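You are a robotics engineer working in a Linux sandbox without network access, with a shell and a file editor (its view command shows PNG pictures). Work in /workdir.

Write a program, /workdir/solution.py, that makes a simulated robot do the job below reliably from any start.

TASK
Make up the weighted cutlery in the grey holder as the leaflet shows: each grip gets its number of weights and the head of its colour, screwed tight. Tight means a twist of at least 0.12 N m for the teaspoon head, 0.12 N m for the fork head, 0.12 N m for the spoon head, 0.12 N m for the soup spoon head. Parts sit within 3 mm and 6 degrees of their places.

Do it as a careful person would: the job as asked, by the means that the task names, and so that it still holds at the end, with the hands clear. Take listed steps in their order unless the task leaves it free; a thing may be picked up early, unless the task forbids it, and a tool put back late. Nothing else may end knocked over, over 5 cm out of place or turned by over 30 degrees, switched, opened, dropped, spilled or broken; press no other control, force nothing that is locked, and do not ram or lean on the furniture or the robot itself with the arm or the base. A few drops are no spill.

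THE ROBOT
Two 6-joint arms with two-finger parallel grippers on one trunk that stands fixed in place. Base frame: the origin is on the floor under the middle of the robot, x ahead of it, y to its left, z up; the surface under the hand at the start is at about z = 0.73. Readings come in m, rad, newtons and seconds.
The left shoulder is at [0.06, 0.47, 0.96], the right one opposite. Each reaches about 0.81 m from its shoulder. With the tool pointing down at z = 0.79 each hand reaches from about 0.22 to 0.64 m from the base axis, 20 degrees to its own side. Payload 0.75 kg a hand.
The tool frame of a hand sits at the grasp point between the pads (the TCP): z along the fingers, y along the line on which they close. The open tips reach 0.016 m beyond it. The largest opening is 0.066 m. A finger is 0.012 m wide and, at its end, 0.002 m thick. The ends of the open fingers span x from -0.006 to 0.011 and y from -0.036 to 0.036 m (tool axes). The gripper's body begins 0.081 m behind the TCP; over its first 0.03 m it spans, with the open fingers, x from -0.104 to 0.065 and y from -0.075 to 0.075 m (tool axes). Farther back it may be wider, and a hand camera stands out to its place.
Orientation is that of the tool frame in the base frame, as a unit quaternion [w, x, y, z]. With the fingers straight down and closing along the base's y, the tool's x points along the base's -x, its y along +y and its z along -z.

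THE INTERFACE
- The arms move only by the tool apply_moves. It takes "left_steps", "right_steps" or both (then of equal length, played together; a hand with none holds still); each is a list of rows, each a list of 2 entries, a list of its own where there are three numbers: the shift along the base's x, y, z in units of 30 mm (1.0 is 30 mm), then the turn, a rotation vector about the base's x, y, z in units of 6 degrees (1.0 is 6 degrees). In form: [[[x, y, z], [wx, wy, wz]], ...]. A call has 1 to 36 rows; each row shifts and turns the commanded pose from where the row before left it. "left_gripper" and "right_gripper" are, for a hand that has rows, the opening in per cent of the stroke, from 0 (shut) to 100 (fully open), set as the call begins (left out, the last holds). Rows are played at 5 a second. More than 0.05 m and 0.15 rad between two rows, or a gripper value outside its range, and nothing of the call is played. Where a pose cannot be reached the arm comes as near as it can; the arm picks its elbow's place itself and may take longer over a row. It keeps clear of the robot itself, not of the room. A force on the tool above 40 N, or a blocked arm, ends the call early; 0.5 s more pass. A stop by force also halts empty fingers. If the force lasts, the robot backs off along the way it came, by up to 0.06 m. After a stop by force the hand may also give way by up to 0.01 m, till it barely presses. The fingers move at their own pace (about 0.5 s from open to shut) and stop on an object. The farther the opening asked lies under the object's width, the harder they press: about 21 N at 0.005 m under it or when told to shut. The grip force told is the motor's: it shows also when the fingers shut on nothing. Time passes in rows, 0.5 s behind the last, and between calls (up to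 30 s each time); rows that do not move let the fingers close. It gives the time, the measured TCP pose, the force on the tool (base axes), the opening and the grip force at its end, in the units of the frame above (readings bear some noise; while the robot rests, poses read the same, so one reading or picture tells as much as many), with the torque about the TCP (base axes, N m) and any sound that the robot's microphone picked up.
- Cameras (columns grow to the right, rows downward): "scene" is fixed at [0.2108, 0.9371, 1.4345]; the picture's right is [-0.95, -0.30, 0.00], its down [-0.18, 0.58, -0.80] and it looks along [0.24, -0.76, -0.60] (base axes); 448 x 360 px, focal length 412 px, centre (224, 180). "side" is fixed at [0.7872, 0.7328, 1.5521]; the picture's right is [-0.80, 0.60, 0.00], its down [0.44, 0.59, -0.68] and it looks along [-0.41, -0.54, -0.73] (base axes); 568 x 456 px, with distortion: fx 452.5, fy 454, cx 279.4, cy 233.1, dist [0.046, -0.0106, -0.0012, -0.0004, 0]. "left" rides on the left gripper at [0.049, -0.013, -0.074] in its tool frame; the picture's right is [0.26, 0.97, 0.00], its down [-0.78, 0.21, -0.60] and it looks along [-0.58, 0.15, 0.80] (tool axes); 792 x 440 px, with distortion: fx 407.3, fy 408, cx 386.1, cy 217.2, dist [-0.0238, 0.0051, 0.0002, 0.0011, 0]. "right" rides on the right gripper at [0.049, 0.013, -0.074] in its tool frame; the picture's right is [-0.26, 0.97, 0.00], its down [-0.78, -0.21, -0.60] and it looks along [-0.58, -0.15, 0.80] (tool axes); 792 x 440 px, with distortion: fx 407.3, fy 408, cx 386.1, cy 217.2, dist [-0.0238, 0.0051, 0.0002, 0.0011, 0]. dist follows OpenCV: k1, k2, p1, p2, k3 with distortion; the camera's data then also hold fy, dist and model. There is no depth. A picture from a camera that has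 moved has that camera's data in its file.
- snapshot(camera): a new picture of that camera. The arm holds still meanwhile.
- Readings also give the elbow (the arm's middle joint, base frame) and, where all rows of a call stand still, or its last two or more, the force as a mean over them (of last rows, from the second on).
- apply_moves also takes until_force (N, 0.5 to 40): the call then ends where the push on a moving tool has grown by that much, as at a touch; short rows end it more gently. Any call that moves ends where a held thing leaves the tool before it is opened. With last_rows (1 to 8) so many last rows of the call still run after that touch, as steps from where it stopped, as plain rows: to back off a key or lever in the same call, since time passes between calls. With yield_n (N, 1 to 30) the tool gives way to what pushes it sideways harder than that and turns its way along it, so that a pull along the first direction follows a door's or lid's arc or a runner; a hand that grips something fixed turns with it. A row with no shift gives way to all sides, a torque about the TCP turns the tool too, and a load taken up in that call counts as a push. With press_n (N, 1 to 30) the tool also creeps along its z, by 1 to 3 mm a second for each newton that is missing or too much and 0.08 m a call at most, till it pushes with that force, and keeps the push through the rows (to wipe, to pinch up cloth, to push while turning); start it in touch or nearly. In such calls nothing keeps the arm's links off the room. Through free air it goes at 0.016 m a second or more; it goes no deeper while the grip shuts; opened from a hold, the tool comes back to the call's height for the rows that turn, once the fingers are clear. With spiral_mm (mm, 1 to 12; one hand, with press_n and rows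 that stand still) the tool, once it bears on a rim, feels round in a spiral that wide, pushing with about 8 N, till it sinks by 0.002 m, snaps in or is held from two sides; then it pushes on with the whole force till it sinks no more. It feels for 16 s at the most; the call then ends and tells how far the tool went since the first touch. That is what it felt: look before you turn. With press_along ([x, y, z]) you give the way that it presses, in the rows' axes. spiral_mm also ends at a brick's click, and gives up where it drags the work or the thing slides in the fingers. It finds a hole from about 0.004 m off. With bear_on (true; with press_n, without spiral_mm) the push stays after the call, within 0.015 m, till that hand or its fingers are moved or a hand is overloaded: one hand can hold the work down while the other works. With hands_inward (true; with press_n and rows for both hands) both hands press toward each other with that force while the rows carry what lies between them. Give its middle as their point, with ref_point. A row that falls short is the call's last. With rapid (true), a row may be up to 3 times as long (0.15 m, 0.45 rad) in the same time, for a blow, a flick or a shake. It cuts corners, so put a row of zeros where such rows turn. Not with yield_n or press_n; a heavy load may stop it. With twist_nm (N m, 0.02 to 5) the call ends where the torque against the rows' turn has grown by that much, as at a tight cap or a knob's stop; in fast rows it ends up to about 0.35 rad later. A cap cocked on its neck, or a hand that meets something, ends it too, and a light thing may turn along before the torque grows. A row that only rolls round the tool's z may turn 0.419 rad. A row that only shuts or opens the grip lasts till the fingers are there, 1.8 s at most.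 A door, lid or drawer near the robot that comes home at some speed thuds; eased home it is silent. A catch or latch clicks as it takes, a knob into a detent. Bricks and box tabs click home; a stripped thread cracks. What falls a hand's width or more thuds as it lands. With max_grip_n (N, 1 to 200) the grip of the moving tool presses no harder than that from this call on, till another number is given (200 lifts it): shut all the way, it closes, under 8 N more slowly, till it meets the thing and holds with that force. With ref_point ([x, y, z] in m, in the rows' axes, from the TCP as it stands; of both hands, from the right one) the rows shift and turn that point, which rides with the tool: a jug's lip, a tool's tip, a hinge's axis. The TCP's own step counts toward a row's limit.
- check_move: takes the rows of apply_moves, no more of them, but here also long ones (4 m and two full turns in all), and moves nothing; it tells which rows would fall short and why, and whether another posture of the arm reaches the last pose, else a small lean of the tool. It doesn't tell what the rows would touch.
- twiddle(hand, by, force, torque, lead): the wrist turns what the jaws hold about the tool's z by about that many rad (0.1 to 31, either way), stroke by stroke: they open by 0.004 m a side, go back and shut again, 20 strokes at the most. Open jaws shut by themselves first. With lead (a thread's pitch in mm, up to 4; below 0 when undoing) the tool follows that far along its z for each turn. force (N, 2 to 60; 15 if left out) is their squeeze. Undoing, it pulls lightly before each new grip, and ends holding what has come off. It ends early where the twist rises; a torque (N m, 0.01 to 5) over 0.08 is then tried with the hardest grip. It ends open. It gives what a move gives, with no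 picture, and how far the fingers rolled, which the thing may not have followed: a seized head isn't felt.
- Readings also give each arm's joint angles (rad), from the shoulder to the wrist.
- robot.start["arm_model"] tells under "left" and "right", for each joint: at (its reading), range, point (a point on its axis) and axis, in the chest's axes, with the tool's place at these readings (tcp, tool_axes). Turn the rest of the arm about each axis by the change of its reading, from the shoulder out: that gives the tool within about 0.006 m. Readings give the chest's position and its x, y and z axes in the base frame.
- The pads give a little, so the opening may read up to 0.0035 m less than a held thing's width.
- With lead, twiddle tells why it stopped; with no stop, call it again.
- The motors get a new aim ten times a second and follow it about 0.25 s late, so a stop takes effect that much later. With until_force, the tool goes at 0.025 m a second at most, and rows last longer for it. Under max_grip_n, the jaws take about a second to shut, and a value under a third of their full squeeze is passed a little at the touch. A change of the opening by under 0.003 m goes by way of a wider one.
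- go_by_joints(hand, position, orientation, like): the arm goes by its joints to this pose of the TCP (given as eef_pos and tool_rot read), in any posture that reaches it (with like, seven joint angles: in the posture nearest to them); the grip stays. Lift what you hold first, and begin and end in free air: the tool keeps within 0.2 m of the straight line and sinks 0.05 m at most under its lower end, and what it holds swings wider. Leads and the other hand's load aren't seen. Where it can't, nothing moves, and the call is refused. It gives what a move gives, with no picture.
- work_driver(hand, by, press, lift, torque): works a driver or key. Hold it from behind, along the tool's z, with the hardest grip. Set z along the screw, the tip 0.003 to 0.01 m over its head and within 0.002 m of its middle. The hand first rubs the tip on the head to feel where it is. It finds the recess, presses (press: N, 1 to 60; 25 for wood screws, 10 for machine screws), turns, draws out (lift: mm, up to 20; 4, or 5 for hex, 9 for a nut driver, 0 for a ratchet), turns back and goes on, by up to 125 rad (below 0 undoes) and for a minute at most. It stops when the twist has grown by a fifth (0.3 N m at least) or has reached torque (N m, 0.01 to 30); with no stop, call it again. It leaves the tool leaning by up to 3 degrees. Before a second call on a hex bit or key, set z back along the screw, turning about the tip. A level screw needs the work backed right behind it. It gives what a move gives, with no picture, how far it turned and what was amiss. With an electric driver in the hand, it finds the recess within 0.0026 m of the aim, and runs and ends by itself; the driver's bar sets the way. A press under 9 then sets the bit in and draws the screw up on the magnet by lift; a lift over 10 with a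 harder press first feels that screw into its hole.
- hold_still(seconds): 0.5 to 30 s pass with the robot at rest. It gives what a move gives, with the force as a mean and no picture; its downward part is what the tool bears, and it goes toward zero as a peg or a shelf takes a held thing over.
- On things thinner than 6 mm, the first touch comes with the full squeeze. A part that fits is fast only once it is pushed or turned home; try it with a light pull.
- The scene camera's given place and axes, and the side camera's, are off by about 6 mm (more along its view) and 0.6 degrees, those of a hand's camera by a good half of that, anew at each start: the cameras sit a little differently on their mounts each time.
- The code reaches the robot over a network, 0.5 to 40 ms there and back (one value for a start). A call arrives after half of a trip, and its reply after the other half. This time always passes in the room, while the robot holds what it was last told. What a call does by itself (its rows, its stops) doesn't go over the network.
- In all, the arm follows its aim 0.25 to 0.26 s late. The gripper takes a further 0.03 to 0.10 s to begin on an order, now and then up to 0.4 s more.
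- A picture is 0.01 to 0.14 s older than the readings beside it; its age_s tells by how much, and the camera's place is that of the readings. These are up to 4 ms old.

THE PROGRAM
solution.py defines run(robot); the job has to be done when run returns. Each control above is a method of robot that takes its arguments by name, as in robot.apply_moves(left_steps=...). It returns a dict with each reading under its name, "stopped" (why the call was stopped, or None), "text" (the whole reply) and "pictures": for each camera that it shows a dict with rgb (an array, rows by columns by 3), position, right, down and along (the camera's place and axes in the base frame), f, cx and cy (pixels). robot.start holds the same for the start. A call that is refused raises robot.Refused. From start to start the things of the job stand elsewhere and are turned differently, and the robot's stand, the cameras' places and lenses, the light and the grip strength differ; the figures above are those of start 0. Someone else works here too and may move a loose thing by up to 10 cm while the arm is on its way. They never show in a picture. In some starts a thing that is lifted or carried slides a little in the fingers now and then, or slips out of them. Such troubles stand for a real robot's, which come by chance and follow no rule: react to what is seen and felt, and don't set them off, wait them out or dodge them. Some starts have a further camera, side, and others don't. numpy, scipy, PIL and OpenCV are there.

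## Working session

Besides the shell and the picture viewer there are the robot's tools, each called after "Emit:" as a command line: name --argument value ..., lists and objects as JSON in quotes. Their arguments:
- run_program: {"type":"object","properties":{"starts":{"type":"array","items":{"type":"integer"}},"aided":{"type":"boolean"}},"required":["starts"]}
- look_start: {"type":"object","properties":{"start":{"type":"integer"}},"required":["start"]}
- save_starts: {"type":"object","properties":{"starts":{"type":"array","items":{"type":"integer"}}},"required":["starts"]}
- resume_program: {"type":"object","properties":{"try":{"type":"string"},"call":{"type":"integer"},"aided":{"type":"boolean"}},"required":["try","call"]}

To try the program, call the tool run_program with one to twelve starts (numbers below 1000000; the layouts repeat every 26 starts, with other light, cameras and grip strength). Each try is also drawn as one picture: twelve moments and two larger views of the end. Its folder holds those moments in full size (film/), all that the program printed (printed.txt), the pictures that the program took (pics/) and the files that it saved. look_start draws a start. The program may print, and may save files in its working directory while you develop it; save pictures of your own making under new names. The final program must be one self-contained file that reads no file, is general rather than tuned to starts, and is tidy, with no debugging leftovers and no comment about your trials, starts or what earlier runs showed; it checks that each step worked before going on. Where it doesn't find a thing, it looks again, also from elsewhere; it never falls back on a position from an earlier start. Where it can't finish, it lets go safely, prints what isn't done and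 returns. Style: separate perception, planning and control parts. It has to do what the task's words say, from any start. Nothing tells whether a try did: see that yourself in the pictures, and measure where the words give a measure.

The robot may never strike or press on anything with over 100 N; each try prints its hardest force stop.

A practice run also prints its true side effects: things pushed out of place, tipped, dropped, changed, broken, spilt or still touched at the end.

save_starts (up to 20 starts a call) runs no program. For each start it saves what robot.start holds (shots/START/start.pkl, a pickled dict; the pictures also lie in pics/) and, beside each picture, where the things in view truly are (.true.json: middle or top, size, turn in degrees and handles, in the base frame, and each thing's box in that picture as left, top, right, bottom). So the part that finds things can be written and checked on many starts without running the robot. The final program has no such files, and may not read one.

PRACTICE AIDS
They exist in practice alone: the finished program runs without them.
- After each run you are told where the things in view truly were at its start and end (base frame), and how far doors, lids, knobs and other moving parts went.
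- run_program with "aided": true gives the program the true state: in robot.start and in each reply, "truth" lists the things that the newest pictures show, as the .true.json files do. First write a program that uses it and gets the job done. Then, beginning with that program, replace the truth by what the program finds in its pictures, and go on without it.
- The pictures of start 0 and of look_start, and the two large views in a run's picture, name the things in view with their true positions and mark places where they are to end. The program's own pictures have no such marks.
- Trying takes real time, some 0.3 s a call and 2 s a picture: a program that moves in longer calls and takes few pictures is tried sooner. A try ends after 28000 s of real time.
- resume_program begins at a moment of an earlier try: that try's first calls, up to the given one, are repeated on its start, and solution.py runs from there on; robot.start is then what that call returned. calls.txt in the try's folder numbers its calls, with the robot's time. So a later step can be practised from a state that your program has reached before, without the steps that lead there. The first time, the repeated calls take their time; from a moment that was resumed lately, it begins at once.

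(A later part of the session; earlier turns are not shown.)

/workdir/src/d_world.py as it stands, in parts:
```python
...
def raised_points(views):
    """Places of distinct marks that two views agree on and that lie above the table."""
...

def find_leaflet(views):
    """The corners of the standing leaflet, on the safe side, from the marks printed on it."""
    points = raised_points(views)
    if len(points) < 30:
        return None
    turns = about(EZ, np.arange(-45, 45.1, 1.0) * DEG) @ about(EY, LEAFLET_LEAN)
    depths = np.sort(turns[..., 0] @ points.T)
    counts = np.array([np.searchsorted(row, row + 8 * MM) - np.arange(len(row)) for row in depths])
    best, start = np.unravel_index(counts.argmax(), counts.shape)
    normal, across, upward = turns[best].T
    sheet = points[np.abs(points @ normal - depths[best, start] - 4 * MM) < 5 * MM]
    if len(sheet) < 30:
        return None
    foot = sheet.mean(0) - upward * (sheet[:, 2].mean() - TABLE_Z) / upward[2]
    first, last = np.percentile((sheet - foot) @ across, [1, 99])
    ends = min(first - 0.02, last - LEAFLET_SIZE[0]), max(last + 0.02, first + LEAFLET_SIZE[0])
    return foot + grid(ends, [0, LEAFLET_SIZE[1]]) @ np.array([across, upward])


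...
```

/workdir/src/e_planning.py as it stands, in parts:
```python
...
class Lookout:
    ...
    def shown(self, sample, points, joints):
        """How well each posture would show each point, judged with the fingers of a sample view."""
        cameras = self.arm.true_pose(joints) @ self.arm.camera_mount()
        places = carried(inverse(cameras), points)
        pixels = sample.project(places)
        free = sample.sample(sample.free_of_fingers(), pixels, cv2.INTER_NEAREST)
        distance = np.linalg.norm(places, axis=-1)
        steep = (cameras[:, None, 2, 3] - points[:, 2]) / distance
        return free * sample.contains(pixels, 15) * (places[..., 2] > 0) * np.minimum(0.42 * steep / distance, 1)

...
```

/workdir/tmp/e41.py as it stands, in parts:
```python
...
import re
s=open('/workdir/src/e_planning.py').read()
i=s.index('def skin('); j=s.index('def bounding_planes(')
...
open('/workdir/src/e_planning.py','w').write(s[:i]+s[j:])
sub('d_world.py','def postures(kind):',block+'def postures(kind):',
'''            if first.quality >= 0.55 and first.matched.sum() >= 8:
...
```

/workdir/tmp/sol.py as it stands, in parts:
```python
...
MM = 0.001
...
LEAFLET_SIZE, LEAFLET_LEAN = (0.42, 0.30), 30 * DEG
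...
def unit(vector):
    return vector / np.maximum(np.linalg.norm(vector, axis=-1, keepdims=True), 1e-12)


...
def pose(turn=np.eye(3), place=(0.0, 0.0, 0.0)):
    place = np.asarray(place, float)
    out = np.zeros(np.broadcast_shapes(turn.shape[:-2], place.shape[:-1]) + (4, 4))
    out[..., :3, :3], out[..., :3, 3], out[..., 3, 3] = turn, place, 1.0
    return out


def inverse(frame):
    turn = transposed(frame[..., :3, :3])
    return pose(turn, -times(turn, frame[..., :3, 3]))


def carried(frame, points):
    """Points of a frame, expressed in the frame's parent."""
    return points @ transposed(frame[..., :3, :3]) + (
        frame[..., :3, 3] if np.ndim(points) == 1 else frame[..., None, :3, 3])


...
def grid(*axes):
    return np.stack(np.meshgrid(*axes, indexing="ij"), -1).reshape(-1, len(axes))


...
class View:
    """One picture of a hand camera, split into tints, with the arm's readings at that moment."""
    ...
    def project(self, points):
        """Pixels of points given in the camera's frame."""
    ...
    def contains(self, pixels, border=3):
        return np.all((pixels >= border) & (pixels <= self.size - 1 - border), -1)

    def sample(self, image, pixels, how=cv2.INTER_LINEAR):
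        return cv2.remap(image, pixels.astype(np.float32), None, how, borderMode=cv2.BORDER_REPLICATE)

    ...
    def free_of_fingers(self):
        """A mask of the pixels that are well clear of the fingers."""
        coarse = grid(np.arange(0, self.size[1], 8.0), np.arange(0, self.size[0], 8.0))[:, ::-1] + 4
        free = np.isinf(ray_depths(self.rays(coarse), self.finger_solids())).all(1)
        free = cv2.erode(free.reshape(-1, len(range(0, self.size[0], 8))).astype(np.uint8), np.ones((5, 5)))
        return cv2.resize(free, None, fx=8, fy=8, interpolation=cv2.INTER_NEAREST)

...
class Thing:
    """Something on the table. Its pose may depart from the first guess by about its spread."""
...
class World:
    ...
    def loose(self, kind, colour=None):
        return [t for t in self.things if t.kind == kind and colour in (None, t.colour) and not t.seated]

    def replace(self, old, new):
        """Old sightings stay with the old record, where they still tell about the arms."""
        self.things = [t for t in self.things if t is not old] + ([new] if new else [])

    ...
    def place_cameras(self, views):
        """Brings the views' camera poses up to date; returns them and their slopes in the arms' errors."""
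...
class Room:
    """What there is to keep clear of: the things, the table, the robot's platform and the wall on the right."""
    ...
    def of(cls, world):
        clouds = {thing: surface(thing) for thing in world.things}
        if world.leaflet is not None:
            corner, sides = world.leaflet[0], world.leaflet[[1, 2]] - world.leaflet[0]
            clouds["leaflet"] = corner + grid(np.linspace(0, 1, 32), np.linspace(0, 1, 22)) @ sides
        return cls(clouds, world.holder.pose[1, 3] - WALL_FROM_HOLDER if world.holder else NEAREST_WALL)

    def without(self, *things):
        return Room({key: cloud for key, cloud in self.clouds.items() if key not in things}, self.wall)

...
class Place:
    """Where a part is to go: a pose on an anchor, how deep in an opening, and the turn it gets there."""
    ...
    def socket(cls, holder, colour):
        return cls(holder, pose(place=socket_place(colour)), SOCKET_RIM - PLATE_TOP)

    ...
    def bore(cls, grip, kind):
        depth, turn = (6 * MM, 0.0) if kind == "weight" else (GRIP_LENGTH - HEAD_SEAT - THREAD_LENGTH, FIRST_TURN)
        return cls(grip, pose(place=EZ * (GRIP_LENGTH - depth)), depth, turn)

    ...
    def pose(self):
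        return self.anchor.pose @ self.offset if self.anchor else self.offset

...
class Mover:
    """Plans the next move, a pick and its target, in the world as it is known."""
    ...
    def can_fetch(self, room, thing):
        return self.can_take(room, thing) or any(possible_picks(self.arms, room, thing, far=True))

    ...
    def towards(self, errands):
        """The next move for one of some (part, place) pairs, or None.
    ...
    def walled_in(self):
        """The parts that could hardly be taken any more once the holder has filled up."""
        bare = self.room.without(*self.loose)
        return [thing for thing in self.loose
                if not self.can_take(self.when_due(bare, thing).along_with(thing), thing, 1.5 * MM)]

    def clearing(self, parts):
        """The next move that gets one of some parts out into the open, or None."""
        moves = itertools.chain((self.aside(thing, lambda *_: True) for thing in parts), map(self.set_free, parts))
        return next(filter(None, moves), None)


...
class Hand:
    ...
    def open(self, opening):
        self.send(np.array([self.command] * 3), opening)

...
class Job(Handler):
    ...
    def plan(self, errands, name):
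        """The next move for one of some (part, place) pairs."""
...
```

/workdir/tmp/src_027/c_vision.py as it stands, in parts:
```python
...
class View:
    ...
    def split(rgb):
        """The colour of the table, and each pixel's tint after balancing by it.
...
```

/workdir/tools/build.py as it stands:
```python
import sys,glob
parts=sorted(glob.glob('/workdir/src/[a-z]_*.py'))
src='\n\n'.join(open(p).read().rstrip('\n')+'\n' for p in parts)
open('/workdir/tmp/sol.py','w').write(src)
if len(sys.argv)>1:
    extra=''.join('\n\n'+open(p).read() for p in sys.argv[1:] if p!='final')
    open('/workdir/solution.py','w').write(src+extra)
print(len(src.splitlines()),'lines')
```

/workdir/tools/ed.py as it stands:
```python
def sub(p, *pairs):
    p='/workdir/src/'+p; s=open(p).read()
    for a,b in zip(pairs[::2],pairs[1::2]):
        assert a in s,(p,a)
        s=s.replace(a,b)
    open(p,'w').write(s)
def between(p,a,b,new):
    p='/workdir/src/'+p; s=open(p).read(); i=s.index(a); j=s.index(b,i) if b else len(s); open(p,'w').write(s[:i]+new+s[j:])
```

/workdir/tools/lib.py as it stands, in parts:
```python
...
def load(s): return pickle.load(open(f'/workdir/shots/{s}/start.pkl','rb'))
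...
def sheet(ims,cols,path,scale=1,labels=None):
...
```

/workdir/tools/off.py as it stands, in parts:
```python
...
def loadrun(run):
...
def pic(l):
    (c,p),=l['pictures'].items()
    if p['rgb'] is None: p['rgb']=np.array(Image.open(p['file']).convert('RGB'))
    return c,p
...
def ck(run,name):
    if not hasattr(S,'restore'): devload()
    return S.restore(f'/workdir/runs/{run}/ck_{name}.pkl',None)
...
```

View /workdir/runs/028_start77/film.png

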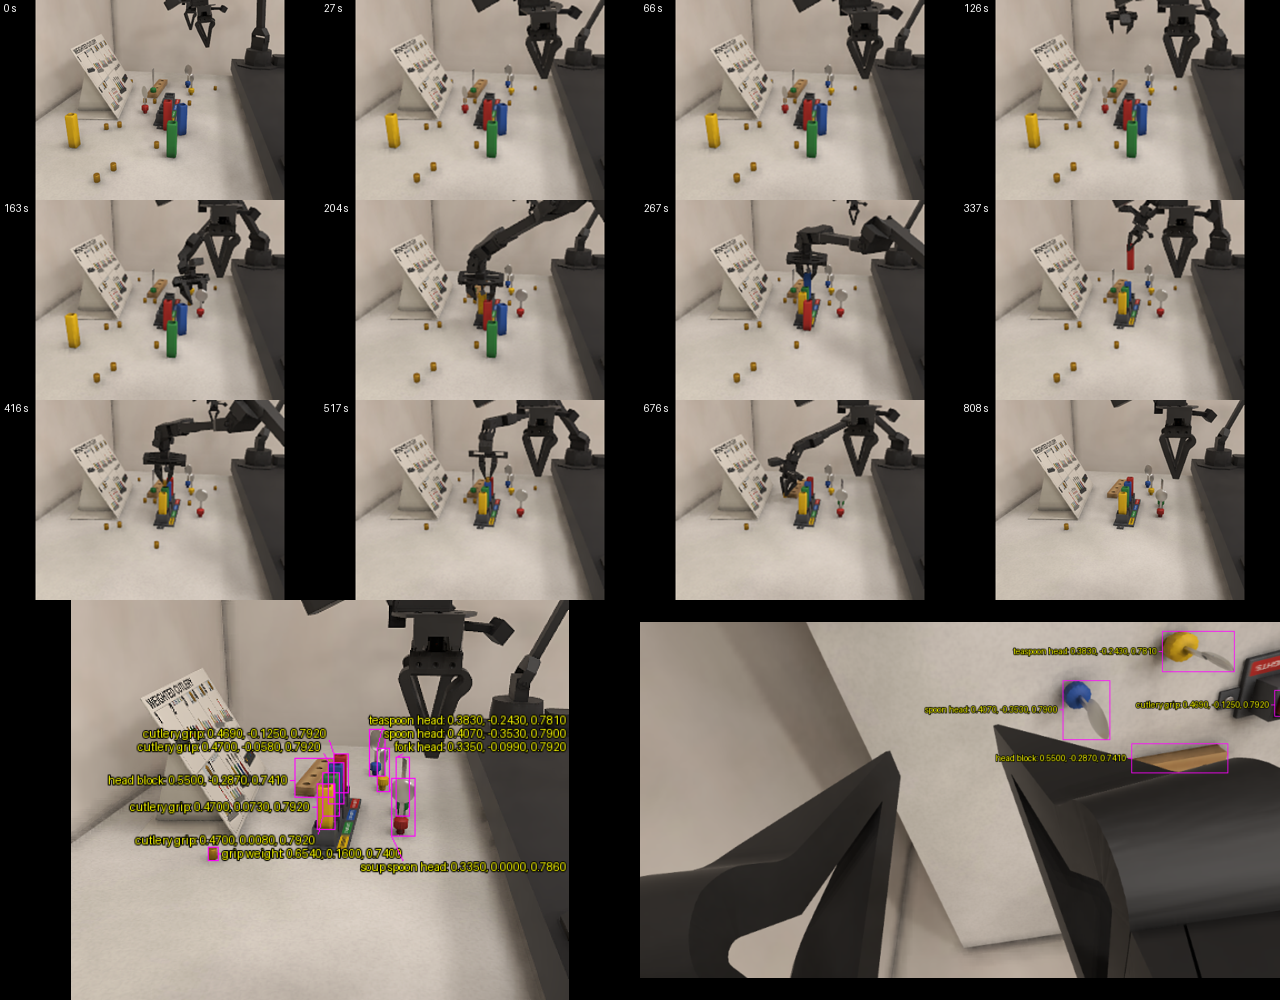

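```bash
cd /workdir && cat tools/off.py | head -60; ls shots | head -30 | tr '\n' ' '; python3 - <<'E'
import json,glob
names=set()
for f in glob.glob('/workdir/shots/*/pics/*.true.json')[:40]:
    d=json.load(open(f))
    for t in (d if isinstance(d,list) else d.get('things',d)): names.add(t['name'] if isinstance(t,dict) else t)
print(names)
E
sed -n 72,178p src/c_vision.py
```

```text
import sys,os,time; sys.path.insert(0,'/workdir/tools'); sys.path.insert(0,'/workdir/tmp')
os.system('python3 /workdir/tools/build.py >/dev/null')
from lib import *
import sol as S
from sol import *
np.set_printoptions(precision=2,suppress=True,linewidth=200)
def baviews():
    V,X=pickle.load(open('/workdir/tmp/ba_004_start22.pkl','rb'))
    st=load(22); arms={h:Arm(h,st) for h in HANDS}; out=[]
    for v in V:
        w=View(arms[v['h']],v['d'],v['p']); w.true=pose(v['Rt'],v['tt']); w.nobs=v['nobs']; out.append(w)
    return arms,out,V[0]['d']['truth']
def draw(view,cam,items,sc=1,im=None):
    im=cv2.resize(view.rgb,None,fx=sc,fy=sc,interpolation=cv2.INTER_CUBIC) if im is None else im
    for shape,P in items:
        _,px,n,_=outline(view,shape,inverse(cam)@P)
        for a in px: 
            x,y=((a+.5)*sc-.5).round().astype(int); im[max(y-1,0):y+1,max(x-1,0):x+1]=(255,0,255)
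    return im
def crop(view,cam,P,shape,half=60,sc=4,items=None):
    c=view.project(carried(inverse(cam)@P,shape.middle)); im=draw(view,cam,items or [(shape,P)],sc)
    im=np.pad(im,((half*sc,)*2,(half*sc,)*2,(0,0))); x,y=(np.clip(c,0,view.size-1)*sc).astype(int)
    return im[y:y+2*half*sc,x:x+2*half*sc]
def fing(view): return (view.finger_solids(),np.full(4,DARK))
def compare(w,T,verbose=False):
    out=[]; used=set()
    for t in T:
        k=t['name'].split()[-1]; c=np.array(t['centre'])
        if k not in('grip','weight','head'): continue
        def cen(x): return carried(x.pose,EZ*{'grip':GRIP_LENGTH,'weight':WEIGHT_LENGTH,'head':t['size'][2]}[k]/2)
        L=[x for x in w.things if x.kind==k]
        x=min(L,key=lambda x:np.linalg.norm(cen(x)-c)) if L else None
        if x is None or np.linalg.norm(cen(x)-c)>.02: out.append(f'MISSING {t["name"]} {c}'); continue
        d=(cen(x)-c)*1000; y=wrapped(heading(x.pose[:3,0])/DEG-t['yaw'],90) if k=='grip' else 0
        if verbose or np.abs(d).max()>1.5 or abs(y)>3: out.append(f'{x} {d.round(1)} yaw {y:.0f}')
    n={k:len([x for x in w.things if x.kind==k]) for k in('grip','weight','head','rack','holder')}
    return f'{list(n.values())} lying {[str(x) for x in w.things if not x.upright]} '+'; '.join(out)
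def loadrun(run):
    d=f'/workdir/runs/{run}'; L=pickle.load(open(d+'/log.pkl','rb')); last={}
    files=sorted((f for f in glob.glob(d+'/pics/*.png') if not os.path.basename(f).startswith('000')),key=lambda f:int(os.path.basename(f).split('_')[0]))
    n=sum(p['rgb'] is None for l in L for p in l['pictures'].values()); files=iter(files[max(len(files)-n,0):])
    for i,l in enumerate(L):
        for c,p in l['pictures'].items():
            if p['rgb'] is not None: p['rgb']=cv2.imdecode(p['rgb'],1)
            else: p['file']=next(files,None)
        last={**last,**l}; L[i]=last
    return L,pickle.load(open(d+'/extra.pkl','rb'))
def pic(l):
    (c,p),=l['pictures'].items()
    if p['rgb'] is None: p['rgb']=np.array(Image.open(p['file']).convert('RGB'))
    return c,p
def runviews(run,n=None):
    L,X=loadrun(run); arms={h:Arm(h,L[0]) for h in HANDS}; V=[]
    for i,l in enumerate(L):
        if l['call']=='snapshot' and (n is None or len(V)<n):
            c,p=pic(l); v=View(arms[c],l,p); v.call=i; V.append(v)
    return L,X,arms,V
def devload():
    exec(open('/workdir/tools/dev.py').read(), S.__dict__); S.note=lambda *a: print(*a)
def ck(run,name):
0 1 10 11 12 13 14 15 16 17 18 19 2 20 21 22 23 24 25 3 4 5 6 7 8 9 {'spoon head', 'fork head', 'grip weight', 'cutlery grip', 'teaspoon head'}
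class View:
    """One picture of a hand camera, split into tints, with the arm's readings at that moment."""

    def __init__(self, arm, reading, picture):
        self.arm = arm
        self.joints = joints_read(reading, arm.hand)
        self.read = pose(camera_axes(picture) @ arm.mount[:3, :3].T, reading[arm.hand + "_eef_pos"])
        self.width = reading[arm.hand + "_grip_width"]
        self.focal = np.array([picture["f"], picture.get("fy", picture["f"])])
        self.centre = np.array([picture["cx"], picture["cy"]])
        self.distortion = np.array(picture.get("dist", np.zeros(5)), float)
        self.rgb = np.ascontiguousarray(picture["rgb"])
        self.size = np.array(self.rgb.shape[1::-1])
        self.white, self.tints = self.split(self.rgb)
        self.fingers = np.array([faces(corners) for corners in finger_bodies(self.width)])
        self.jitter = np.zeros(6)
        self.camera = arm.true_pose(self.joints, self.read) @ arm.camera_mount()

    @staticmethod
    def split(rgb):
        """The colour of the table, and each pixel's tint after balancing by it.

        Brass pales where it mirrors the table or the light, so gold takes in the pale parts of its patches.
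        """
        image = cv2.GaussianBlur(rgb, (0, 0), 0.6).astype(np.float32)
        sample = image[::4, ::4].reshape(-1, 3)
        plain = sample[sample.min(1) >= 0.7 * sample.max(1)]
        white = np.median(plain[plain.max(1) >= 0.6 * np.percentile(plain.max(1), 95)], 0) + 1
        hue, saturation, value = cv2.split(cv2.cvtColor(image / white, cv2.COLOR_RGB2HSV))
        tints = np.where(value < 0.47, DARK, LIGHT).astype(np.uint8)
        lit = saturation * value > 0.05
        for tint, low, high, least in ((RED, 0, 16, 0.42), (RED, 340, 360, 0.42), (WOOD, 22, 39, 0.25),
                                       (GOLD, 36, 62, 0.54), (GREEN, 100, 165, 0.34), (BLUE, 200, 245, 0.42)):
            tints[lit & (hue >= low) & (hue <= high) & (saturation > least)] = tint
        golden = (tints == GOLD) | lit & (hue >= 26) & (hue <= 68) & (saturation > 0.28)
        count, patches = cv2.connectedComponents(golden.astype(np.uint8), connectivity=4)
        shares = np.bincount(patches[tints == GOLD], minlength=count) / np.bincount(patches.ravel())
        tints[(shares > 0.45)[patches]] = GOLD
        return white, tints

    def drop_picture(self):
        self.rgb = self.tints = None

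    def local(self, frame):
        """A pose as the arm's model has to aim at it, near where this picture was taken."""
        modelled = self.arm.true_pose(self.joints, self.read) @ self.arm.camera_mount()
        return modelled @ inverse(self.camera) @ frame

    def project(self, points):
        """Pixels of points given in the camera's frame."""
        depth = np.maximum(points[..., 2], 1e-3)
        x, y = points[..., 0] / depth, points[..., 1] / depth
        k1, k2, p1, p2, _ = self.distortion
        square = np.minimum(x * x + y * y, 4.0)
        scale = 1 + square * (k1 + k2 * square) + 2 * (p2 * x + p1 * y)
        return np.stack([x * scale + p2 * square, y * scale + p1 * square], -1) * self.focal + self.centre

    def rays(self, pixels):
        rays = np.concatenate([(pixels - self.centre) / self.focal, np.ones_like(pixels[..., :1])], -1)
        for _ in range(3):
            rays[..., :2] += (pixels - self.project(rays)) / self.focal
        return rays

    def on_level(self, pixels, z):
        """Where the rays through these pixels meet a level plane."""
        rays, eye = self.rays(np.asarray(pixels, float)) @ self.camera[:3, :3].T, self.camera[:3, 3]
        return eye + rays * (z - eye[2]) / np.minimum(rays[..., 2:], -0.02)

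    def contains(self, pixels, border=3):
        return np.all((pixels >= border) & (pixels <= self.size - 1 - border), -1)

    def sample(self, image, pixels, how=cv2.INTER_LINEAR):
        return cv2.remap(image, pixels.astype(np.float32), None, how, borderMode=cv2.BORDER_REPLICATE)

    def finger_solids(self):
        return planes_in(inverse(self.arm.camera_mount()), self.fingers)

    def free_of_fingers(self):
        """A mask of the pixels that are well clear of the fingers."""
        coarse = grid(np.arange(0, self.size[1], 8.0), np.arange(0, self.size[0], 8.0))[:, ::-1] + 4
        free = np.isinf(ray_depths(self.rays(coarse), self.finger_solids())).all(1)
        free = cv2.erode(free.reshape(-1, len(range(0, self.size[0], 8))).astype(np.uint8), np.ones((5, 5)))
        return cv2.resize(free, None, fx=8, fy=8, interpolation=cv2.INTER_NEAREST)

    def sharpened(self, pixels, normals, offsets):
        """Edge offsets along the normals, refined to the middle of the step in colour."""
        steps = np.arange(-2.5, 2.6, 0.5)
        for _ in range(2):
            line = pixels[:, None] + (offsets[:, None] + steps)[..., None] * normals[:, None]
            profile = self.sample(self.rgb, line).astype(float)
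            rise = np.einsum("nsc,nc->ns", np.diff(profile, axis=1), profile[:, -1] - profile[:, 0])
            rise = np.maximum(rise, 0) ** 1.5 + 1e-9
            offsets = offsets + rise @ (steps[1:] - 0.25) / rise.sum(1)
        return offsets

    def edges(self, pixels, normals, tints, reach):
        """Along each normal, the nearest place where the tint ends, and whether there is one."""
        steps = np.arange(-reach - 2, reach + 3)
        line = pixels[:, None] + steps[:, None] * normals[:, None]
        seen = self.sample(self.tints, line, cv2.INTER_NEAREST)
        inside = seen == tints[:, None]
        outside = ~inside & self.contains(line, 0)
        ends = inside[:, :-3] & inside[:, 1:-2] & outside[:, 2:-1] & outside[:, 3:]
        places = steps[1:-2] + 0.5
        nearest = np.where(ends, np.abs(places), np.inf).argmin(1)
        return self.sharpened(pixels, normals, places[nearest]), ends.any(1)
```

```bash
cd /workdir && cat > tmp/lf.py <<'E'
from off import *
def survey_views(r):
    L,X=loadrun(r); w=ck(r,'survey')[0].world; V=[]
    for i,l in enumerate(L):
        if l['call']=='snapshot' and len(V)<16:
            c,p=pic(l); v=View(w.arms[c],l,p); v.call=i; V.append(v)
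    w.place_cameras(V); return w,V
E
cat > tmp/y5.py <<'E'
from lf import *
ims=[];lab=[]
for r in ('028_start77',):
    w,V=survey_views(r); c=w.leaflet; ac=unit(c[2]-c[0]); up=unit(c[1]-c[0]); mid=(c[0]+c[2])/2
    P=mid+grid(np.arange(0.32,-0.03,-0.002),np.arange(0.4,-0.4,-0.002))@np.array([up,ac]); P=P.reshape(175,-1,3)
    for v in V:
        pl=carried(inverse(v.camera),P.reshape(-1,3)).reshape(P.shape); px=v.project(pl)
        ok=v.contains(px)&(pl[...,2]>0)&(v.sample(v.free_of_fingers(),px,cv2.INTER_NEAREST)>0)
        if ok.mean()>0.03: ims.append(v.sample(v.rgb,px)*ok[...,None].astype(np.uint8)); lab.append(str(v.call))
sheet(ims,3,'/workdir/tmp/v2.png',1,lab)
E
./py tmp/y5.py
```

```text
(no output)
```

View /workdir/tmp/v2.png

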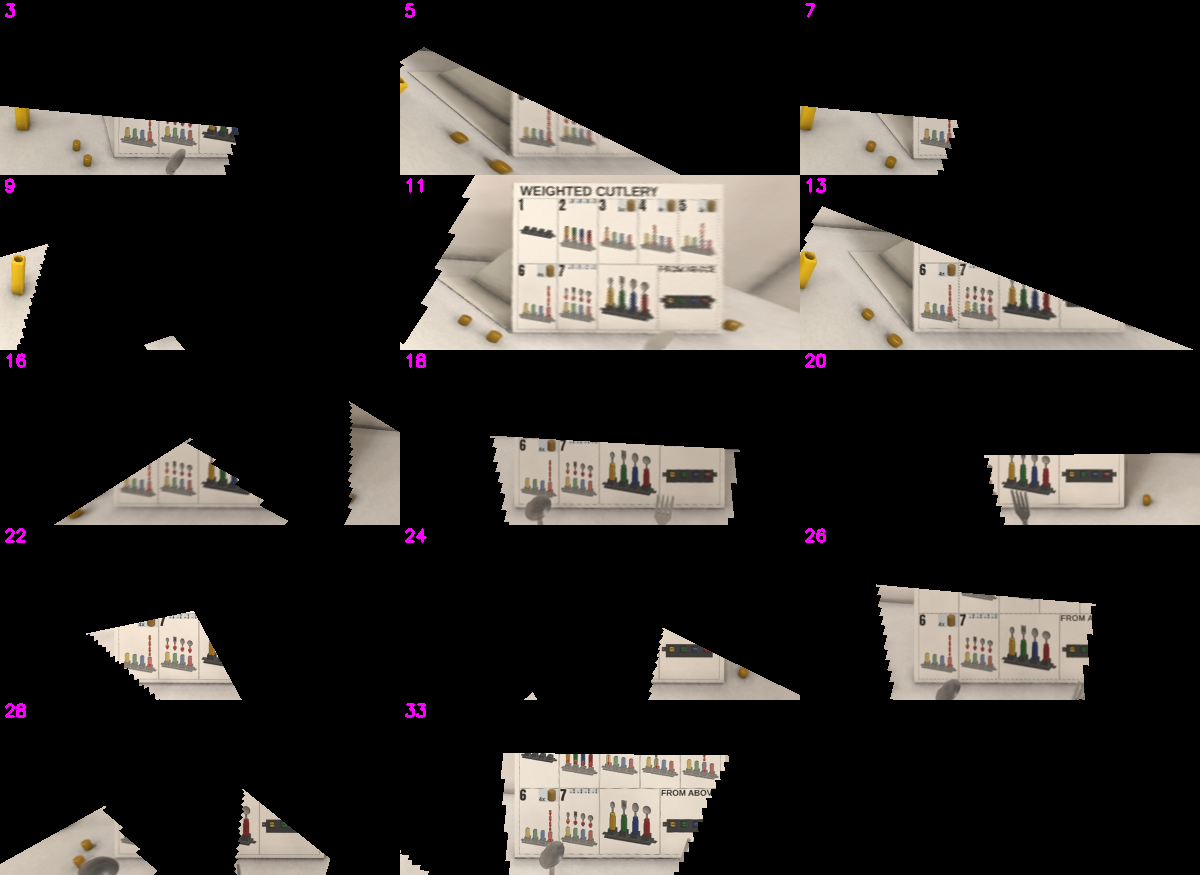

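```bash
cd /workdir && cat > tmp/e43.py <<'E'
from ed import *
sub('c_vision.py','''    def sharpened(self''','''    def sight_of(self, places):
        """The pixels of a raster of points in the camera's frame, and which are in view and clear of the fingers."""
        pixels = self.project(places)
        free = self.sample(self.free_of_fingers(), pixels, cv2.INTER_NEAREST) > 0
        return pixels, free & self.contains(pixels, 15) & (places[..., 2] > 0)

    def sharpened(self''')
sub('e_planning.py','''        pixels = sample.project(places)
        free = sample.sample(sample.free_of_fingers(), pixels, cv2.INTER_NEAREST)
''','','''free * sample.contains(pixels, 15) * (places[..., 2] > 0) * np.minimum''','''sample.sight_of(places)[1] * np.minimum''')
sub('d_world.py','''def find_leaflet(views):''','''def print_on(views, raster):
    """Which points of a raster on a plane are dark print in most of the views that show them, and in two at least."""
    shown = inked = 0
    for view in views:
        pixels, visible = view.sight_of(carried(inverse(view.camera), raster))
        ink = cv2.morphologyEx(view.sample(view.rgb, pixels).min(2), cv2.MORPH_BLACKHAT, np.ones((13, 13)))
        shown, inked = shown + visible, inked + (visible & (ink > 0.2 * view.white.min()))
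    return (inked >= 2) & (inked > 0.6 * shown)


def find_leaflet(views):''','''    first, last = np.percentile((sheet - foot) @ across, [1, 99])
    ends = min(first - 0.02, last - LEAFLET_SIZE[0]), max(last + 0.02, first + LEAFLET_SIZE[0])
    return foot''','''    step, (width, height) = 2 * MM, LEAFLET_SIZE
    columns = np.arange(-width, width, step)
    raster = foot + np.arange(0.02, height, step)[:, None, None] * upward + columns[:, None] * across
    covered = np.convolve(print_on(views, raster).sum(0), np.ones(round((width - 0.02) / step)), "same")
    middles = columns[covered >= 0.99 * covered.max()]
    ends = middles[0] - width / 2, middles[-1] + width / 2
    return foot''','[0, LEAFLET_SIZE[1]]) @','[0, height]) @')
E
./py tmp/e43.py; cat > tmp/y6.py <<'E'
from lf import *
ims=[];lab=[]
for f in sorted(glob.glob('runs/02[4-8]_*/ck_survey.pkl')):
    r=f.split('/')[1]
    w,V=survey_views(r); t0=time.time(); c=find_leaflet(V); dt=time.time()-t0; o=w.leaflet
    ac=unit(c[2]-c[0]); up=unit(c[1]-c[0]); mid=(c[0]+c[2])/2; L=np.linalg.norm(c[2]-c[0])
    print(r,'old %.0f new %.0f  t %.1f'%(np.linalg.norm(o[2]-o[0])/MM,L/MM,dt))
    P=mid+grid(np.arange(0.16,-0.02,-0.002),np.arange(0.3,-0.3,-0.002))@np.array([up,ac]); P=P.reshape(90,-1,3); st=[]
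    for v in V:
        px,ok=v.sight_of(carried(inverse(v.camera),P)); st.append(np.where(ok[...,None],v.sample(v.rgb,px)/v.white*200,np.nan))
    import warnings; warnings.simplefilter('ignore')
    im=np.clip(np.nan_to_num(np.nanmedian(st,0)),0,255).astype(np.uint8)
    for s in (-1,1): im[::2,int(np.clip(150+s*L/2/0.002,0,299))]=(255,0,0)
    ims.append(im); lab.append(r[2:3]+r[9:])
sheet(ims,4,'/workdir/tmp/v2.png',1,lab)
E
./py tmp/y6.py | awk '{printf "%s %s>%s t%s; ", substr($1,3,1) substr($1,10), $3,$5,$7}'
```

```text
410 492>436 t5.1; 413 472>434 t4.4; 414 451>438 t4.7; 42 456>442 t4.8; 44 460>442 t4.1; 46 454>434 t4.8; 47 491>438 t5.1; 48 483>444 t4.8; 49 492>446 t4.8; 515 454>436 t3.9; 516 476>440 t4.1; 517 453>438 t4.2; 518 556>452 t4.0; 519 464>438 t4.1; 521 452>438 t4.4; 522 478>436 t3.8; 524 511>438 t4.5; 525 490>440 t4.2; 627 489>444 t3.6; 629 494>442 t3.8; 631 486>448 t4.0; 637 455>438 t4.4; 638 456>442 t3.6; 642 459>438 t3.8; 643 453>436 t3.1; 646 540>440 t3.7; 726 476>444 t4.6; 728 471>438 t4.1; 732 507>436 t4.3; 733 476>436 t4.0; 736 471>434 t3.8; 741 456>434 t4.4; 744 456>442 t3.7; 747 489>450 t4.5; 750 456>438 t4.3; 867 495>444 t3.5; 868 456>440 t4.0; 869 456>438 t3.6; 870 479>436 t3.6; 871 485>438 t3.6; 873 475>436 t3.5; 874 475>438 t2.6; 876 457>444 t3.7; 877 552>442 t2.7; 
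```

View /workdir/tmp/v2.png

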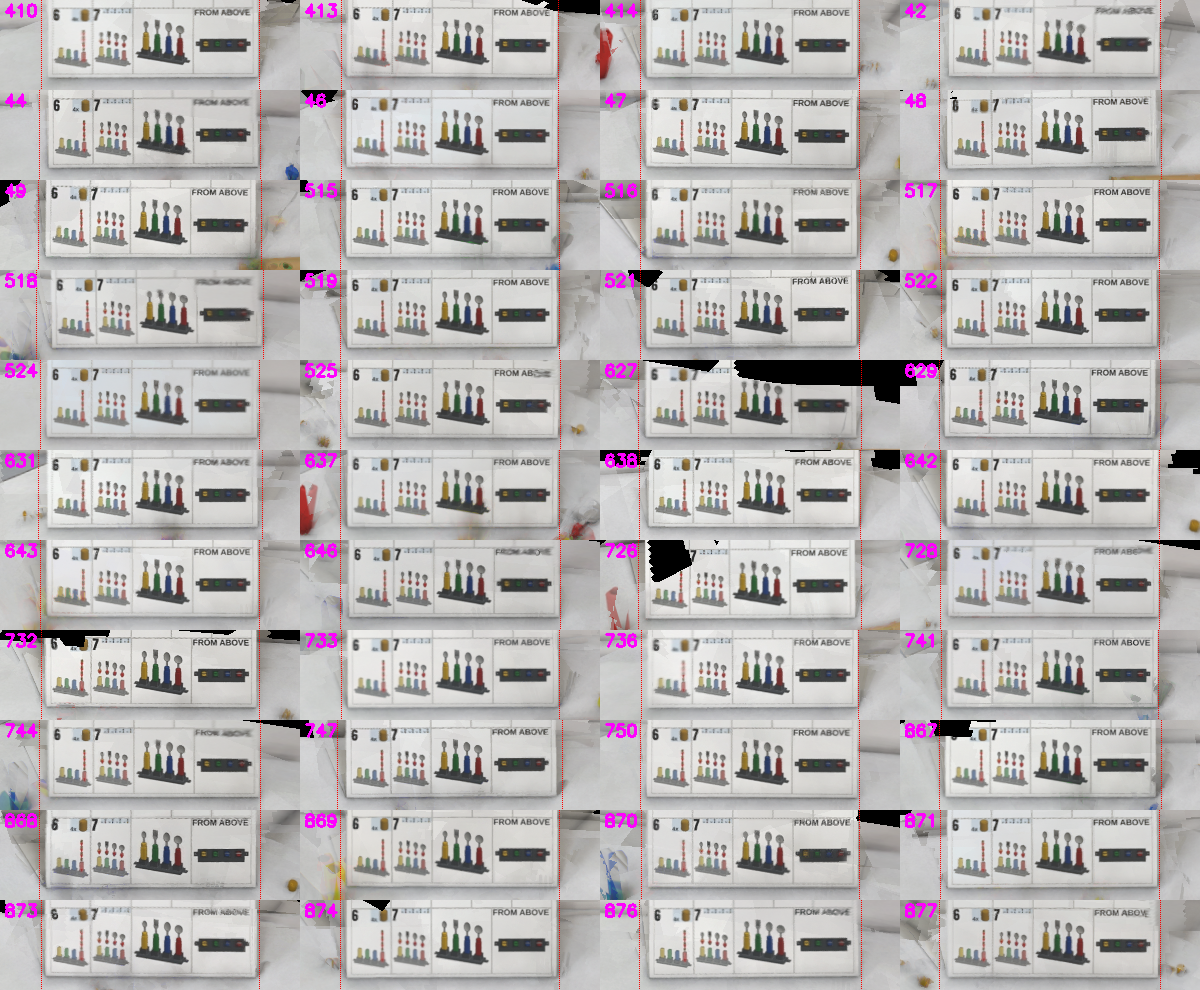

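```bash
cd /workdir && cat > tmp/e44.py <<'E'
from ed import *
sub('d_world.py','ends = middles[0] - width / 2, middles[-1] + width / 2','ends = middles[0] - width / 2 - 3 * MM, middles[-1] + width / 2 + 3 * MM')
E
./py tmp/e44.py; cat tools/plansim.py; cat > tmp/y7.py <<'E'
from lf import *
out=[]
for f in sorted(glob.glob('runs/02[4-8]_*/ck_survey.pkl')):
    r=f.split('/')[1]
    w,V=survey_views(r); P=raised_points(V); c=w.leaflet; n=unit(np.cross(c[1]-c[0],c[2]-c[0]))
    out.append((int((np.abs((P-c[0])@n)<5*MM).sum()),len(P),r))
print(sorted(out)[:10])
E
./py tmp/y7.py
```

```text
from off import *
devload(); HOOK=lambda m:None
def surveys():
    out={}
    for d in sorted(glob.glob('/workdir/runs/*/ck_survey.pkl')):
        r=d.split('/')[-2]
        if int(r[:3])>=12: out.setdefault(int(r.split('start')[1])%26,r)
    return dict(sorted(out.items()))
def topview(w,size=560,extra=()):
    im=np.full((size,size,3),235,np.uint8); k=size/1.2
    px=lambda p:(np.c_[(0.68-p[:,1])*k,(1.0-p[:,0])*k]).astype(np.int32)
    col={'yellow':(230,200,0),'green':(0,150,0),'blue':(0,0,220),'red':(220,0,0),'brass':(150,100,0),'wood':(200,160,120),'grey':(110,110,110)}
    if w.leaflet is not None: cv2.polylines(im,[px(w.leaflet[[0,1,3,2]])],True,(0,0,0))
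    for t in sorted(w.things,key=lambda t:t.kind not in('holder','rack')):
        for c in bulk(t.kind,t.colour): cv2.fillConvexPoly(im,cv2.convexHull(px(carried(t.pose,c))),col[t.colour])
    for a in w.arms.values(): cv2.circle(im,tuple(px(a.shoulder[None])[0].tolist()),4,(0,0,0),-1); cv2.circle(im,tuple(px(a.shoulder[None])[0].tolist()),int(.595*k),(150,150,150))
    return im[int(.12*k):int(.85*k)]
def simulate(w,verbose=True,check_routes=True):
    log=[]; last={}; arms=list(w.arms.values()); at={a:parking(a) for a in arms}; t0=time.time(); worst=[0]
    def timed(f):
        t=time.time(); r=f(); worst[0]=max(worst[0],time.time()-t); return r
    def go(a,q,fig):
        for b in arms:
            if b is not a and np.abs(at[b]-parking(b)).max()>.2: go(b,parking(b),bare_hand(b,0.04))
        if check_routes and route(a,Room.of(w),(last.get(a,fig) if fig.solids.shape[0]==8 and last.get(a,fig).solids.shape[0]==8 else fig,fig),at[a],q) is None: log.append('NOROUTE')
        at[a]=q; last[a]=fig
    def do(move,final=None):
        HOOK(move); pick,place=move; t=pick.thing; a=pick.arm
        go(a,a.joints_for(vantage(Room.of(w),pick)),bare_hand(a,pick.grasp.opening)); w.replace(t,None)
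        at[a]=a.joints_for(shifted(pick.tool,EZ*LIFT))
        tools,sc=place.choices(a,Room.of(w),t,pick.grasp,pick.held); g=tools[sc.argmax()]
        go(a,a.joints_for(shifted(g,EZ*place.hover)),Figure(a,pick.grasp.widths[1]-.0015,t,pick.held))
        at[a]=a.joints_for(backed(g,RETREAT)); last[a]=bare_hand(a,pick.grasp.opening)
        tag=f'{t.colour[0] if t.kind!="weight" else ""}{t.kind[0].upper()}{a.hand[0]}{np.arccos(np.clip(-(pick.held[2,2]),-1,1))/DEG:.0f}'
        if not any(abs(pick.grasp.height-g.height)<1e-6 for g in usual_grasps(t)): tag+='*%.0f'%(pick.grasp.height/MM)
        if place.anchor is None:
            w.things.append(Thing(t.kind,t.colour,place.pose)); log.append(f'[{tag}>{place.pose[0,3]:.2f},{place.pose[1,3]:.2f}]'); return None
        log.append(tag); return t
    def fail(why): return False,' '.join(log)+' FAIL '+why+' t=%.0f'%(time.time()-t0)
    for n in range(17):
        m=Mover(w); walled=timed(m.walled_in); first=[t for t in walled if t.kind=='grip'][:1]
        rest=[t for t in walled if t not in first]
        move=timed(lambda:m.clearing(rest))
        if not move:
            if rest: log.append('STUCK:'+','.join(f'{t}{t.pose[:2,3]}' for t in rest))
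            break
        do(move)
    else: return fail('clear loop')
    grips={}
    for n in range(20):
        if len(grips)==4: break
        due=[t for t in first if t in w.things] or sorted(w.loose('grip'),key=lambda t:list(RECIPE).index(t.colour))
        move=timed(lambda:Mover(w).towards([(t,Place.socket(w.holder,t.colour)) for t in due]))
        if not move: return fail('grips')
        t=do(move)
        if t: g=Thing('grip',t.colour,move[1].pose); g.seated=True; w.things.append(g); grips[t.colour]=g
    else: return fail('grip loop')
    for c,k in RECIPE.items():
        for n in range(14):
            if k==0: break
            move=timed(lambda:Mover(w).towards([(t,Place.bore(grips[c],'weight')) for t in sorted(w.loose('weight'),key=lambda t:-t.pose[1,3])]))
            if not move: return fail('weights '+c+str([t.pose[:2,3] for t in w.loose('weight')]))
            if do(move): k-=1
        else: return fail('weight loop')
    for g in timed(lambda:head_order(arms,Room.of(w).without(*w.loose('head')),list(grips.values()))):
        for n in range(8):
            move=timed(lambda:Mover(w).towards([(t,Place.bore(g,'head')) for t in w.loose('head',g.colour)]))
            if not move: return fail('head '+g.colour)
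            if do(move): break
        else: return fail('head loop')
        s=plan_strokes(arms,Room.of(w),g); w.things.append(head_on(g))
        if not s: return fail('strokes '+g.colour)
        log.append(f'({s.arm.hand[0]}{(s.first-s.last)/DEG:.0f})')
        go(s.arm,s.arm.joints_for(backed(head_on(g,THREAD_LENGTH).pose@tool_on_part(s.grasp,(s.first+s.last)/2))),bare_hand(s.arm,s.grasp.opening))
    return True,' '.join(log)+' t=%.0f/%.0f'%(time.time()-t0,worst[0])
def one(item):
    s,r=item; w=ck(r,'survey')[0].world
    try: ok,txt=simulate(w)
    except Exception: import traceback; txt=traceback.format_exc()
    print(s,txt,flush=True)
if __name__=='__main__':
    import multiprocessing as mp
    R=surveys(); sel=[int(a) for a in sys.argv[1:]] or list(R)
    with mp.Pool(2) as p: p.map(one,[(s,R[s]) for s in sel],1)
[(416, 542, '027_start36'), (462, 681, '028_start73'), (476, 595, '024_start4'), (504, 633, '026_start29'), (510, 659, '028_start76'), (533, 711, '025_start21'), (551, 669, '024_start13'), (557, 772, '027_start32'), (579, 753, '028_start70'), (605, 736, '028_start77')]
```

```bash
cd /workdir && cat > tmp/y8.py <<'E'
import glob,re,pickle,numpy as np
np.set_printoptions(precision=3,suppress=True,linewidth=200)
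for f in sorted(glob.glob('runs/02[0-8]_*/notes.txt')):
    N=open(f).read().split('\n'); hits=[l for l in N if 'not where it was [' in l or 'shifted by' in l]
    if not hits or any('DROP' in l for l in N): continue
    try: L=pickle.load(open(f.replace('notes.txt','log.pkl'),'rb'))
    except Exception: continue
    T=[(i,l['truth']) for i,l in enumerate(L) if 'truth' in l]
    for h in hits:
        k=int(h[1:h.index(']')]); plan=[l for l in N if 'PLAN' in l and int(l[1:l.index(']')])<=k][-1]
        p=np.array(re.findall(r'-?\d+\.\d*',plan.split('[')[2].split(']')[0]),float); kind=plan.split()[3]
        pos=lambda t:[np.array(x['centre']) for x in t if x['name'].split()[-1]==kind]
        bef=[c for i,t in T if i<=int(plan[1:plan.index(']')]) for c in pos(t)]; aft=[c for i,t in T if k<=i<=k+7 for c in pos(t)]
        new={tuple(c.round(3)) for c in aft if min(np.linalg.norm(c-b) for b in bef)>0.004} if bef else set()
        print(f[5:16],k,h.split('SETBACK')[1][:42],p,[(np.array(c),round(float(np.linalg.norm(c[:2]-p)),3)) for c in new])
E
python3 tmp/y8.py | sed 's/array//g' | cut -c1-170
```

```text
021_start12 244  the brass weight is not where it was [0.3 [0.33 0.15] [(([0.358, 0.225, 0.74 ]), 0.08)]
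021_start2/ 93  the brass weight is not where it was [0.6 [0.61 0.02] [(([ 0.606, -0.089,  0.74 ]), 0.109)]
021_start23 158  the brass weight is not where it was [0.5 [0.52 0.49] [(([0.438, 0.468, 0.74 ]), 0.085)]
021_start4/ 199  the brass weight is not where it was [0.6 [0.63 0.48] [(([0.689, 0.536, 0.74 ]), 0.081)]
021_start4/ 411  things have shifted by the green head Non [0.39 0.04] [(([0.388, 0.044, 0.813]), 0.004), (([0.388, 0.044, 0.959]), 0.004)]
021_start5/ 59  the brass weight is not where it was [ 0. [ 0.59 -0.02] [(([ 0.617, -0.115,  0.74 ]), 0.099)]
023_start0/ 40  things have shifted by the green head Non [0.56 0.03] [(([0.562, 0.033, 0.823]), 0.004)]
023_start0/ 278  the brass weight is not where it was [ 0. [ 0.39 -0.05] [(([ 0.415, -0.11 ,  0.74 ]), 0.065)]
023_start0/ 571  things have shifted by the blue head None [0.33 0.13] []
023_start0/ 828  things have shifted by the yellow head No [0.35 0.02] []
023_start1/ 592  things have shifted by the yellow head No [0.35 0.  ] [(([0.35 , 0.008, 0.801]), 0.008)]
023_start1/ 698  things have shifted by the red head None [ 0.48 -0.44] []
023_start20 232  the brass weight is not where it was [0.7 [0.72 0.32] [(([0.718, 0.386, 0.74 ]), 0.066)]
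023_start20 718  things have shifted by the green head Non [0.35 0.  ] [(([0.357, 0.001, 0.819]), 0.007)]
023_start20 866  things have shifted by the yellow head No [0.36 0.  ] [(([0.359, 0.005, 0.806]), 0.005)]
023_start23 512  things have shifted by the yellow head No [0.33 0.1 ] [(([0.337, 0.097, 0.806]), 0.008)]
023_start3/ 905  things have shifted by the yellow head No [0.33 0.01] [(([0.334, 0.003, 0.806]), 0.008)]
024_start10 797  things have shifted by the green head Non [0.35 0.  ] []
024_start10 941  things have shifted by the yellow head No [0.36 0.  ] []
024_start13 329  the brass weight is not where it was [ 0. [ 0.39 -0.17] [(([ 0.362, -0.224,  0.74 ]), 0.061)]
024_start13 400  things have shifted by the green head Non [ 0.33 -0.  ] [(([ 0.329, -0.001,  0.936]), 0.001), (([ 0.329, -0.002,  0.813]), 0.002)]
024_start14 130  things have shifted by the blue grip None [0.33 0.22] [(([0.329, 0.223, 0.808]), 0.003)]
024_start4/ 414  things have shifted by the green head Non [0.32 0.19] [(([0.311, 0.188, 0.814]), 0.009)]
024_start6/ 471  things have shifted by the green head Non [0.33 0.15] [(([0.331, 0.147, 0.936]), 0.003), (([0.331, 0.147, 0.814]), 0.003)]
024_start7/ 659  things have shifted by the yellow head No [0.33 0.01] [(([0.332, 0.002, 0.806]), 0.008)]
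024_start8/ 355  things have shifted by the red head None [ 0.37 -0.12] []
024_start8/ 546  things have shifted by the blue head None [0.33 0.  ] []
024_start8/ 670  things have shifted by the green head Non [0.33 0.01] [(([0.332, 0.008, 0.817]), 0.003)]
028_start67 259  the brass weight is not where it was [0.3 [0.33 0.  ] [(([ 0.288, -0.055,  0.74 ]), 0.069)]
028_start67 710  things have shifted by the red head None [ 0.37 -0.18] [(([ 0.366, -0.18 ,  0.809]), 0.004)]
028_start68 237  the brass weight is not where it was [0.3 [0.31 0.1 ] [(([0.303, 0.052, 0.74 ]), 0.049)]
028_start69 552  things have shifted by the blue head None [ 0.48 -0.21] []
028_start69 648  things have shifted by the yellow head No [ 0.47 -0.12] [(([ 0.466, -0.113,  0.806]), 0.008)]
028_start70 394  things have shifted by the green head Non [0.35 0.  ] [(([0.348, 0.   , 0.812]), 0.002)]
028_start73 38  the brass weight is not where it was [0.5 [0.54 0.05] [(([0.556, 0.001, 0.74 ]), 0.052)]
028_start77 39  the brass weight is not where it was [ 0. [ 0.71 -0.37] [(([ 0.68 , -0.419,  0.74 ]), 0.057)]
```

```bash
cd /workdir && cat > tmp/y9.py <<'E'
from plansim import *
from lf import survey_views
import copy
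def prepared(r):
    w,V=survey_views(r); w.leaflet=find_leaflet(V)
    for n in range(17):
        m=Mover(w); walled=m.walled_in(); first=[t for t in walled if t.kind=='grip'][:1]
        move=m.clearing([t for t in walled if t not in first])
        if not move: break
        t=move[0].thing; w.replace(t,Thing(t.kind,t.colour,move[1].pose))
    for g in w.loose('grip'):
        s=Thing('grip',g.colour,Place.socket(w.holder,g.colour).pose); s.seated=True; w.replace(g,s)
    return w
def finish_weight(w,grip):
    for n in range(6):
        move=Mover(w).towards([(t,Place.bore(grip,'weight')) for t in w.loose('weight')])
        if not move: return False
        if move[1].anchor: return True
        t=move[0].thing; w.replace(t,Thing(t.kind,t.colour,move[1].pose))
    return False
def one(item):
    s,r=item; w=prepared(r); rng=np.random.default_rng(s); base=list(w.things); W=w.loose('weight'); red=[t for t in base if t.kind=='grip' and t.colour=='red'][0]
    pts=Room.of(w).without(*W).points; pts=pts[pts[:,2]<0.86]; n=0; bad=[]
    for t in W:
        for k in range(2):
            for _ in range(20):
                a=rng.uniform(0,6.283); p=t.pose[:3,3]+rng.uniform(.05,.1)*np.array([np.cos(a),np.sin(a),0])
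                if np.linalg.norm(pts[:,:2]-p[:2],axis=1).min()>0.025 and p[0]>0.24: break
            w.things=[x for x in base if x not in W]+[Thing('weight','brass',pose(place=p))]; n+=1
            if not finish_weight(w,red):
                w.things=[x for x in base if x not in W and x.kind not in('grip','head')]+[Thing('weight','brass',pose(place=p))]
                bad.append((p[:2].round(3).tolist(),'freeable' if Mover(w).can_fetch(Room.of(w),w.things[-1]) else 'never'))
    print(s,n,w.holder.pose[:2,3],bad,flush=True)
if __name__=='__main__':
    import multiprocessing as mp
    R={}
    for d in sorted(glob.glob('/workdir/runs/*/ck_survey.pkl')):
        r=d.split('/')[-2]
        if int(r[:3])>=12 and os.path.exists(d.replace('ck_survey.pkl','pics')): R[int(r.split('start')[1])%26]=r
    with mp.Pool(2) as p: p.map(one,sorted(R.items()),1)
E
time ./py tmp/y9.py 2>&1 | tail -30
```

```text
0 20 [0.47 0.12] [([0.543, 0.077], 'freeable'), ([0.739, -0.149], 'never')]
1 20 [ 0.52 -0.08] [([0.577, 0.005], 'freeable')]
2 20 [0.53 0.03] []
4 20 [0.52 0.07] [([0.643, 0.034], 'freeable')]
3 20 [0.46 0.07] [([0.537, 0.062], 'freeable')]
5 20 [0.52 0.03] []
6 20 [0.47 0.02] []
8 20 [0.47 0.12] []
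7 20 [ 0.47 -0.02] []
10 20 [0.52 0.13] [([0.72, -0.044], 'never')]
9 20 [0.47 0.02] []
12 20 [0.47 0.08] []
11 20 [ 0.47 -0.03] [([0.564, 0.01], 'freeable')]
14 20 [0.46 0.02] []
13 20 [0.47 0.08] []
15 20 [ 0.47 -0.03] [([0.56, -0.027], 'freeable'), ([0.555, -0.049], 'freeable'), ([0.842, -0.265], 'never')]
16 20 [0.47 0.02] []
18 20 [0.52 0.08] []
17 20 [0.48 0.07] [([0.557, 0.002], 'freeable')]
19 20 [ 0.47 -0.03] [([0.554, -0.068], 'freeable')]
20 20 [0.52 0.02] [([0.81, 0.351], 'never')]
21 20 [0.47 0.08] []
22 20 [0.47 0.07] []
23 20 [0.51 0.08] []
24 20 [0.52 0.08] [([0.578, 0.126], 'freeable'), ([0.687, 0.066], 'never')]
25 20 [ 0.46 -0.02] [([0.531, -0.029], 'freeable'), ([0.794, -0.326], 'never'), ([0.789, -0.356], 'never')]
real	6m8.532s
user	11m28.823s
sys	0m19.138s
```

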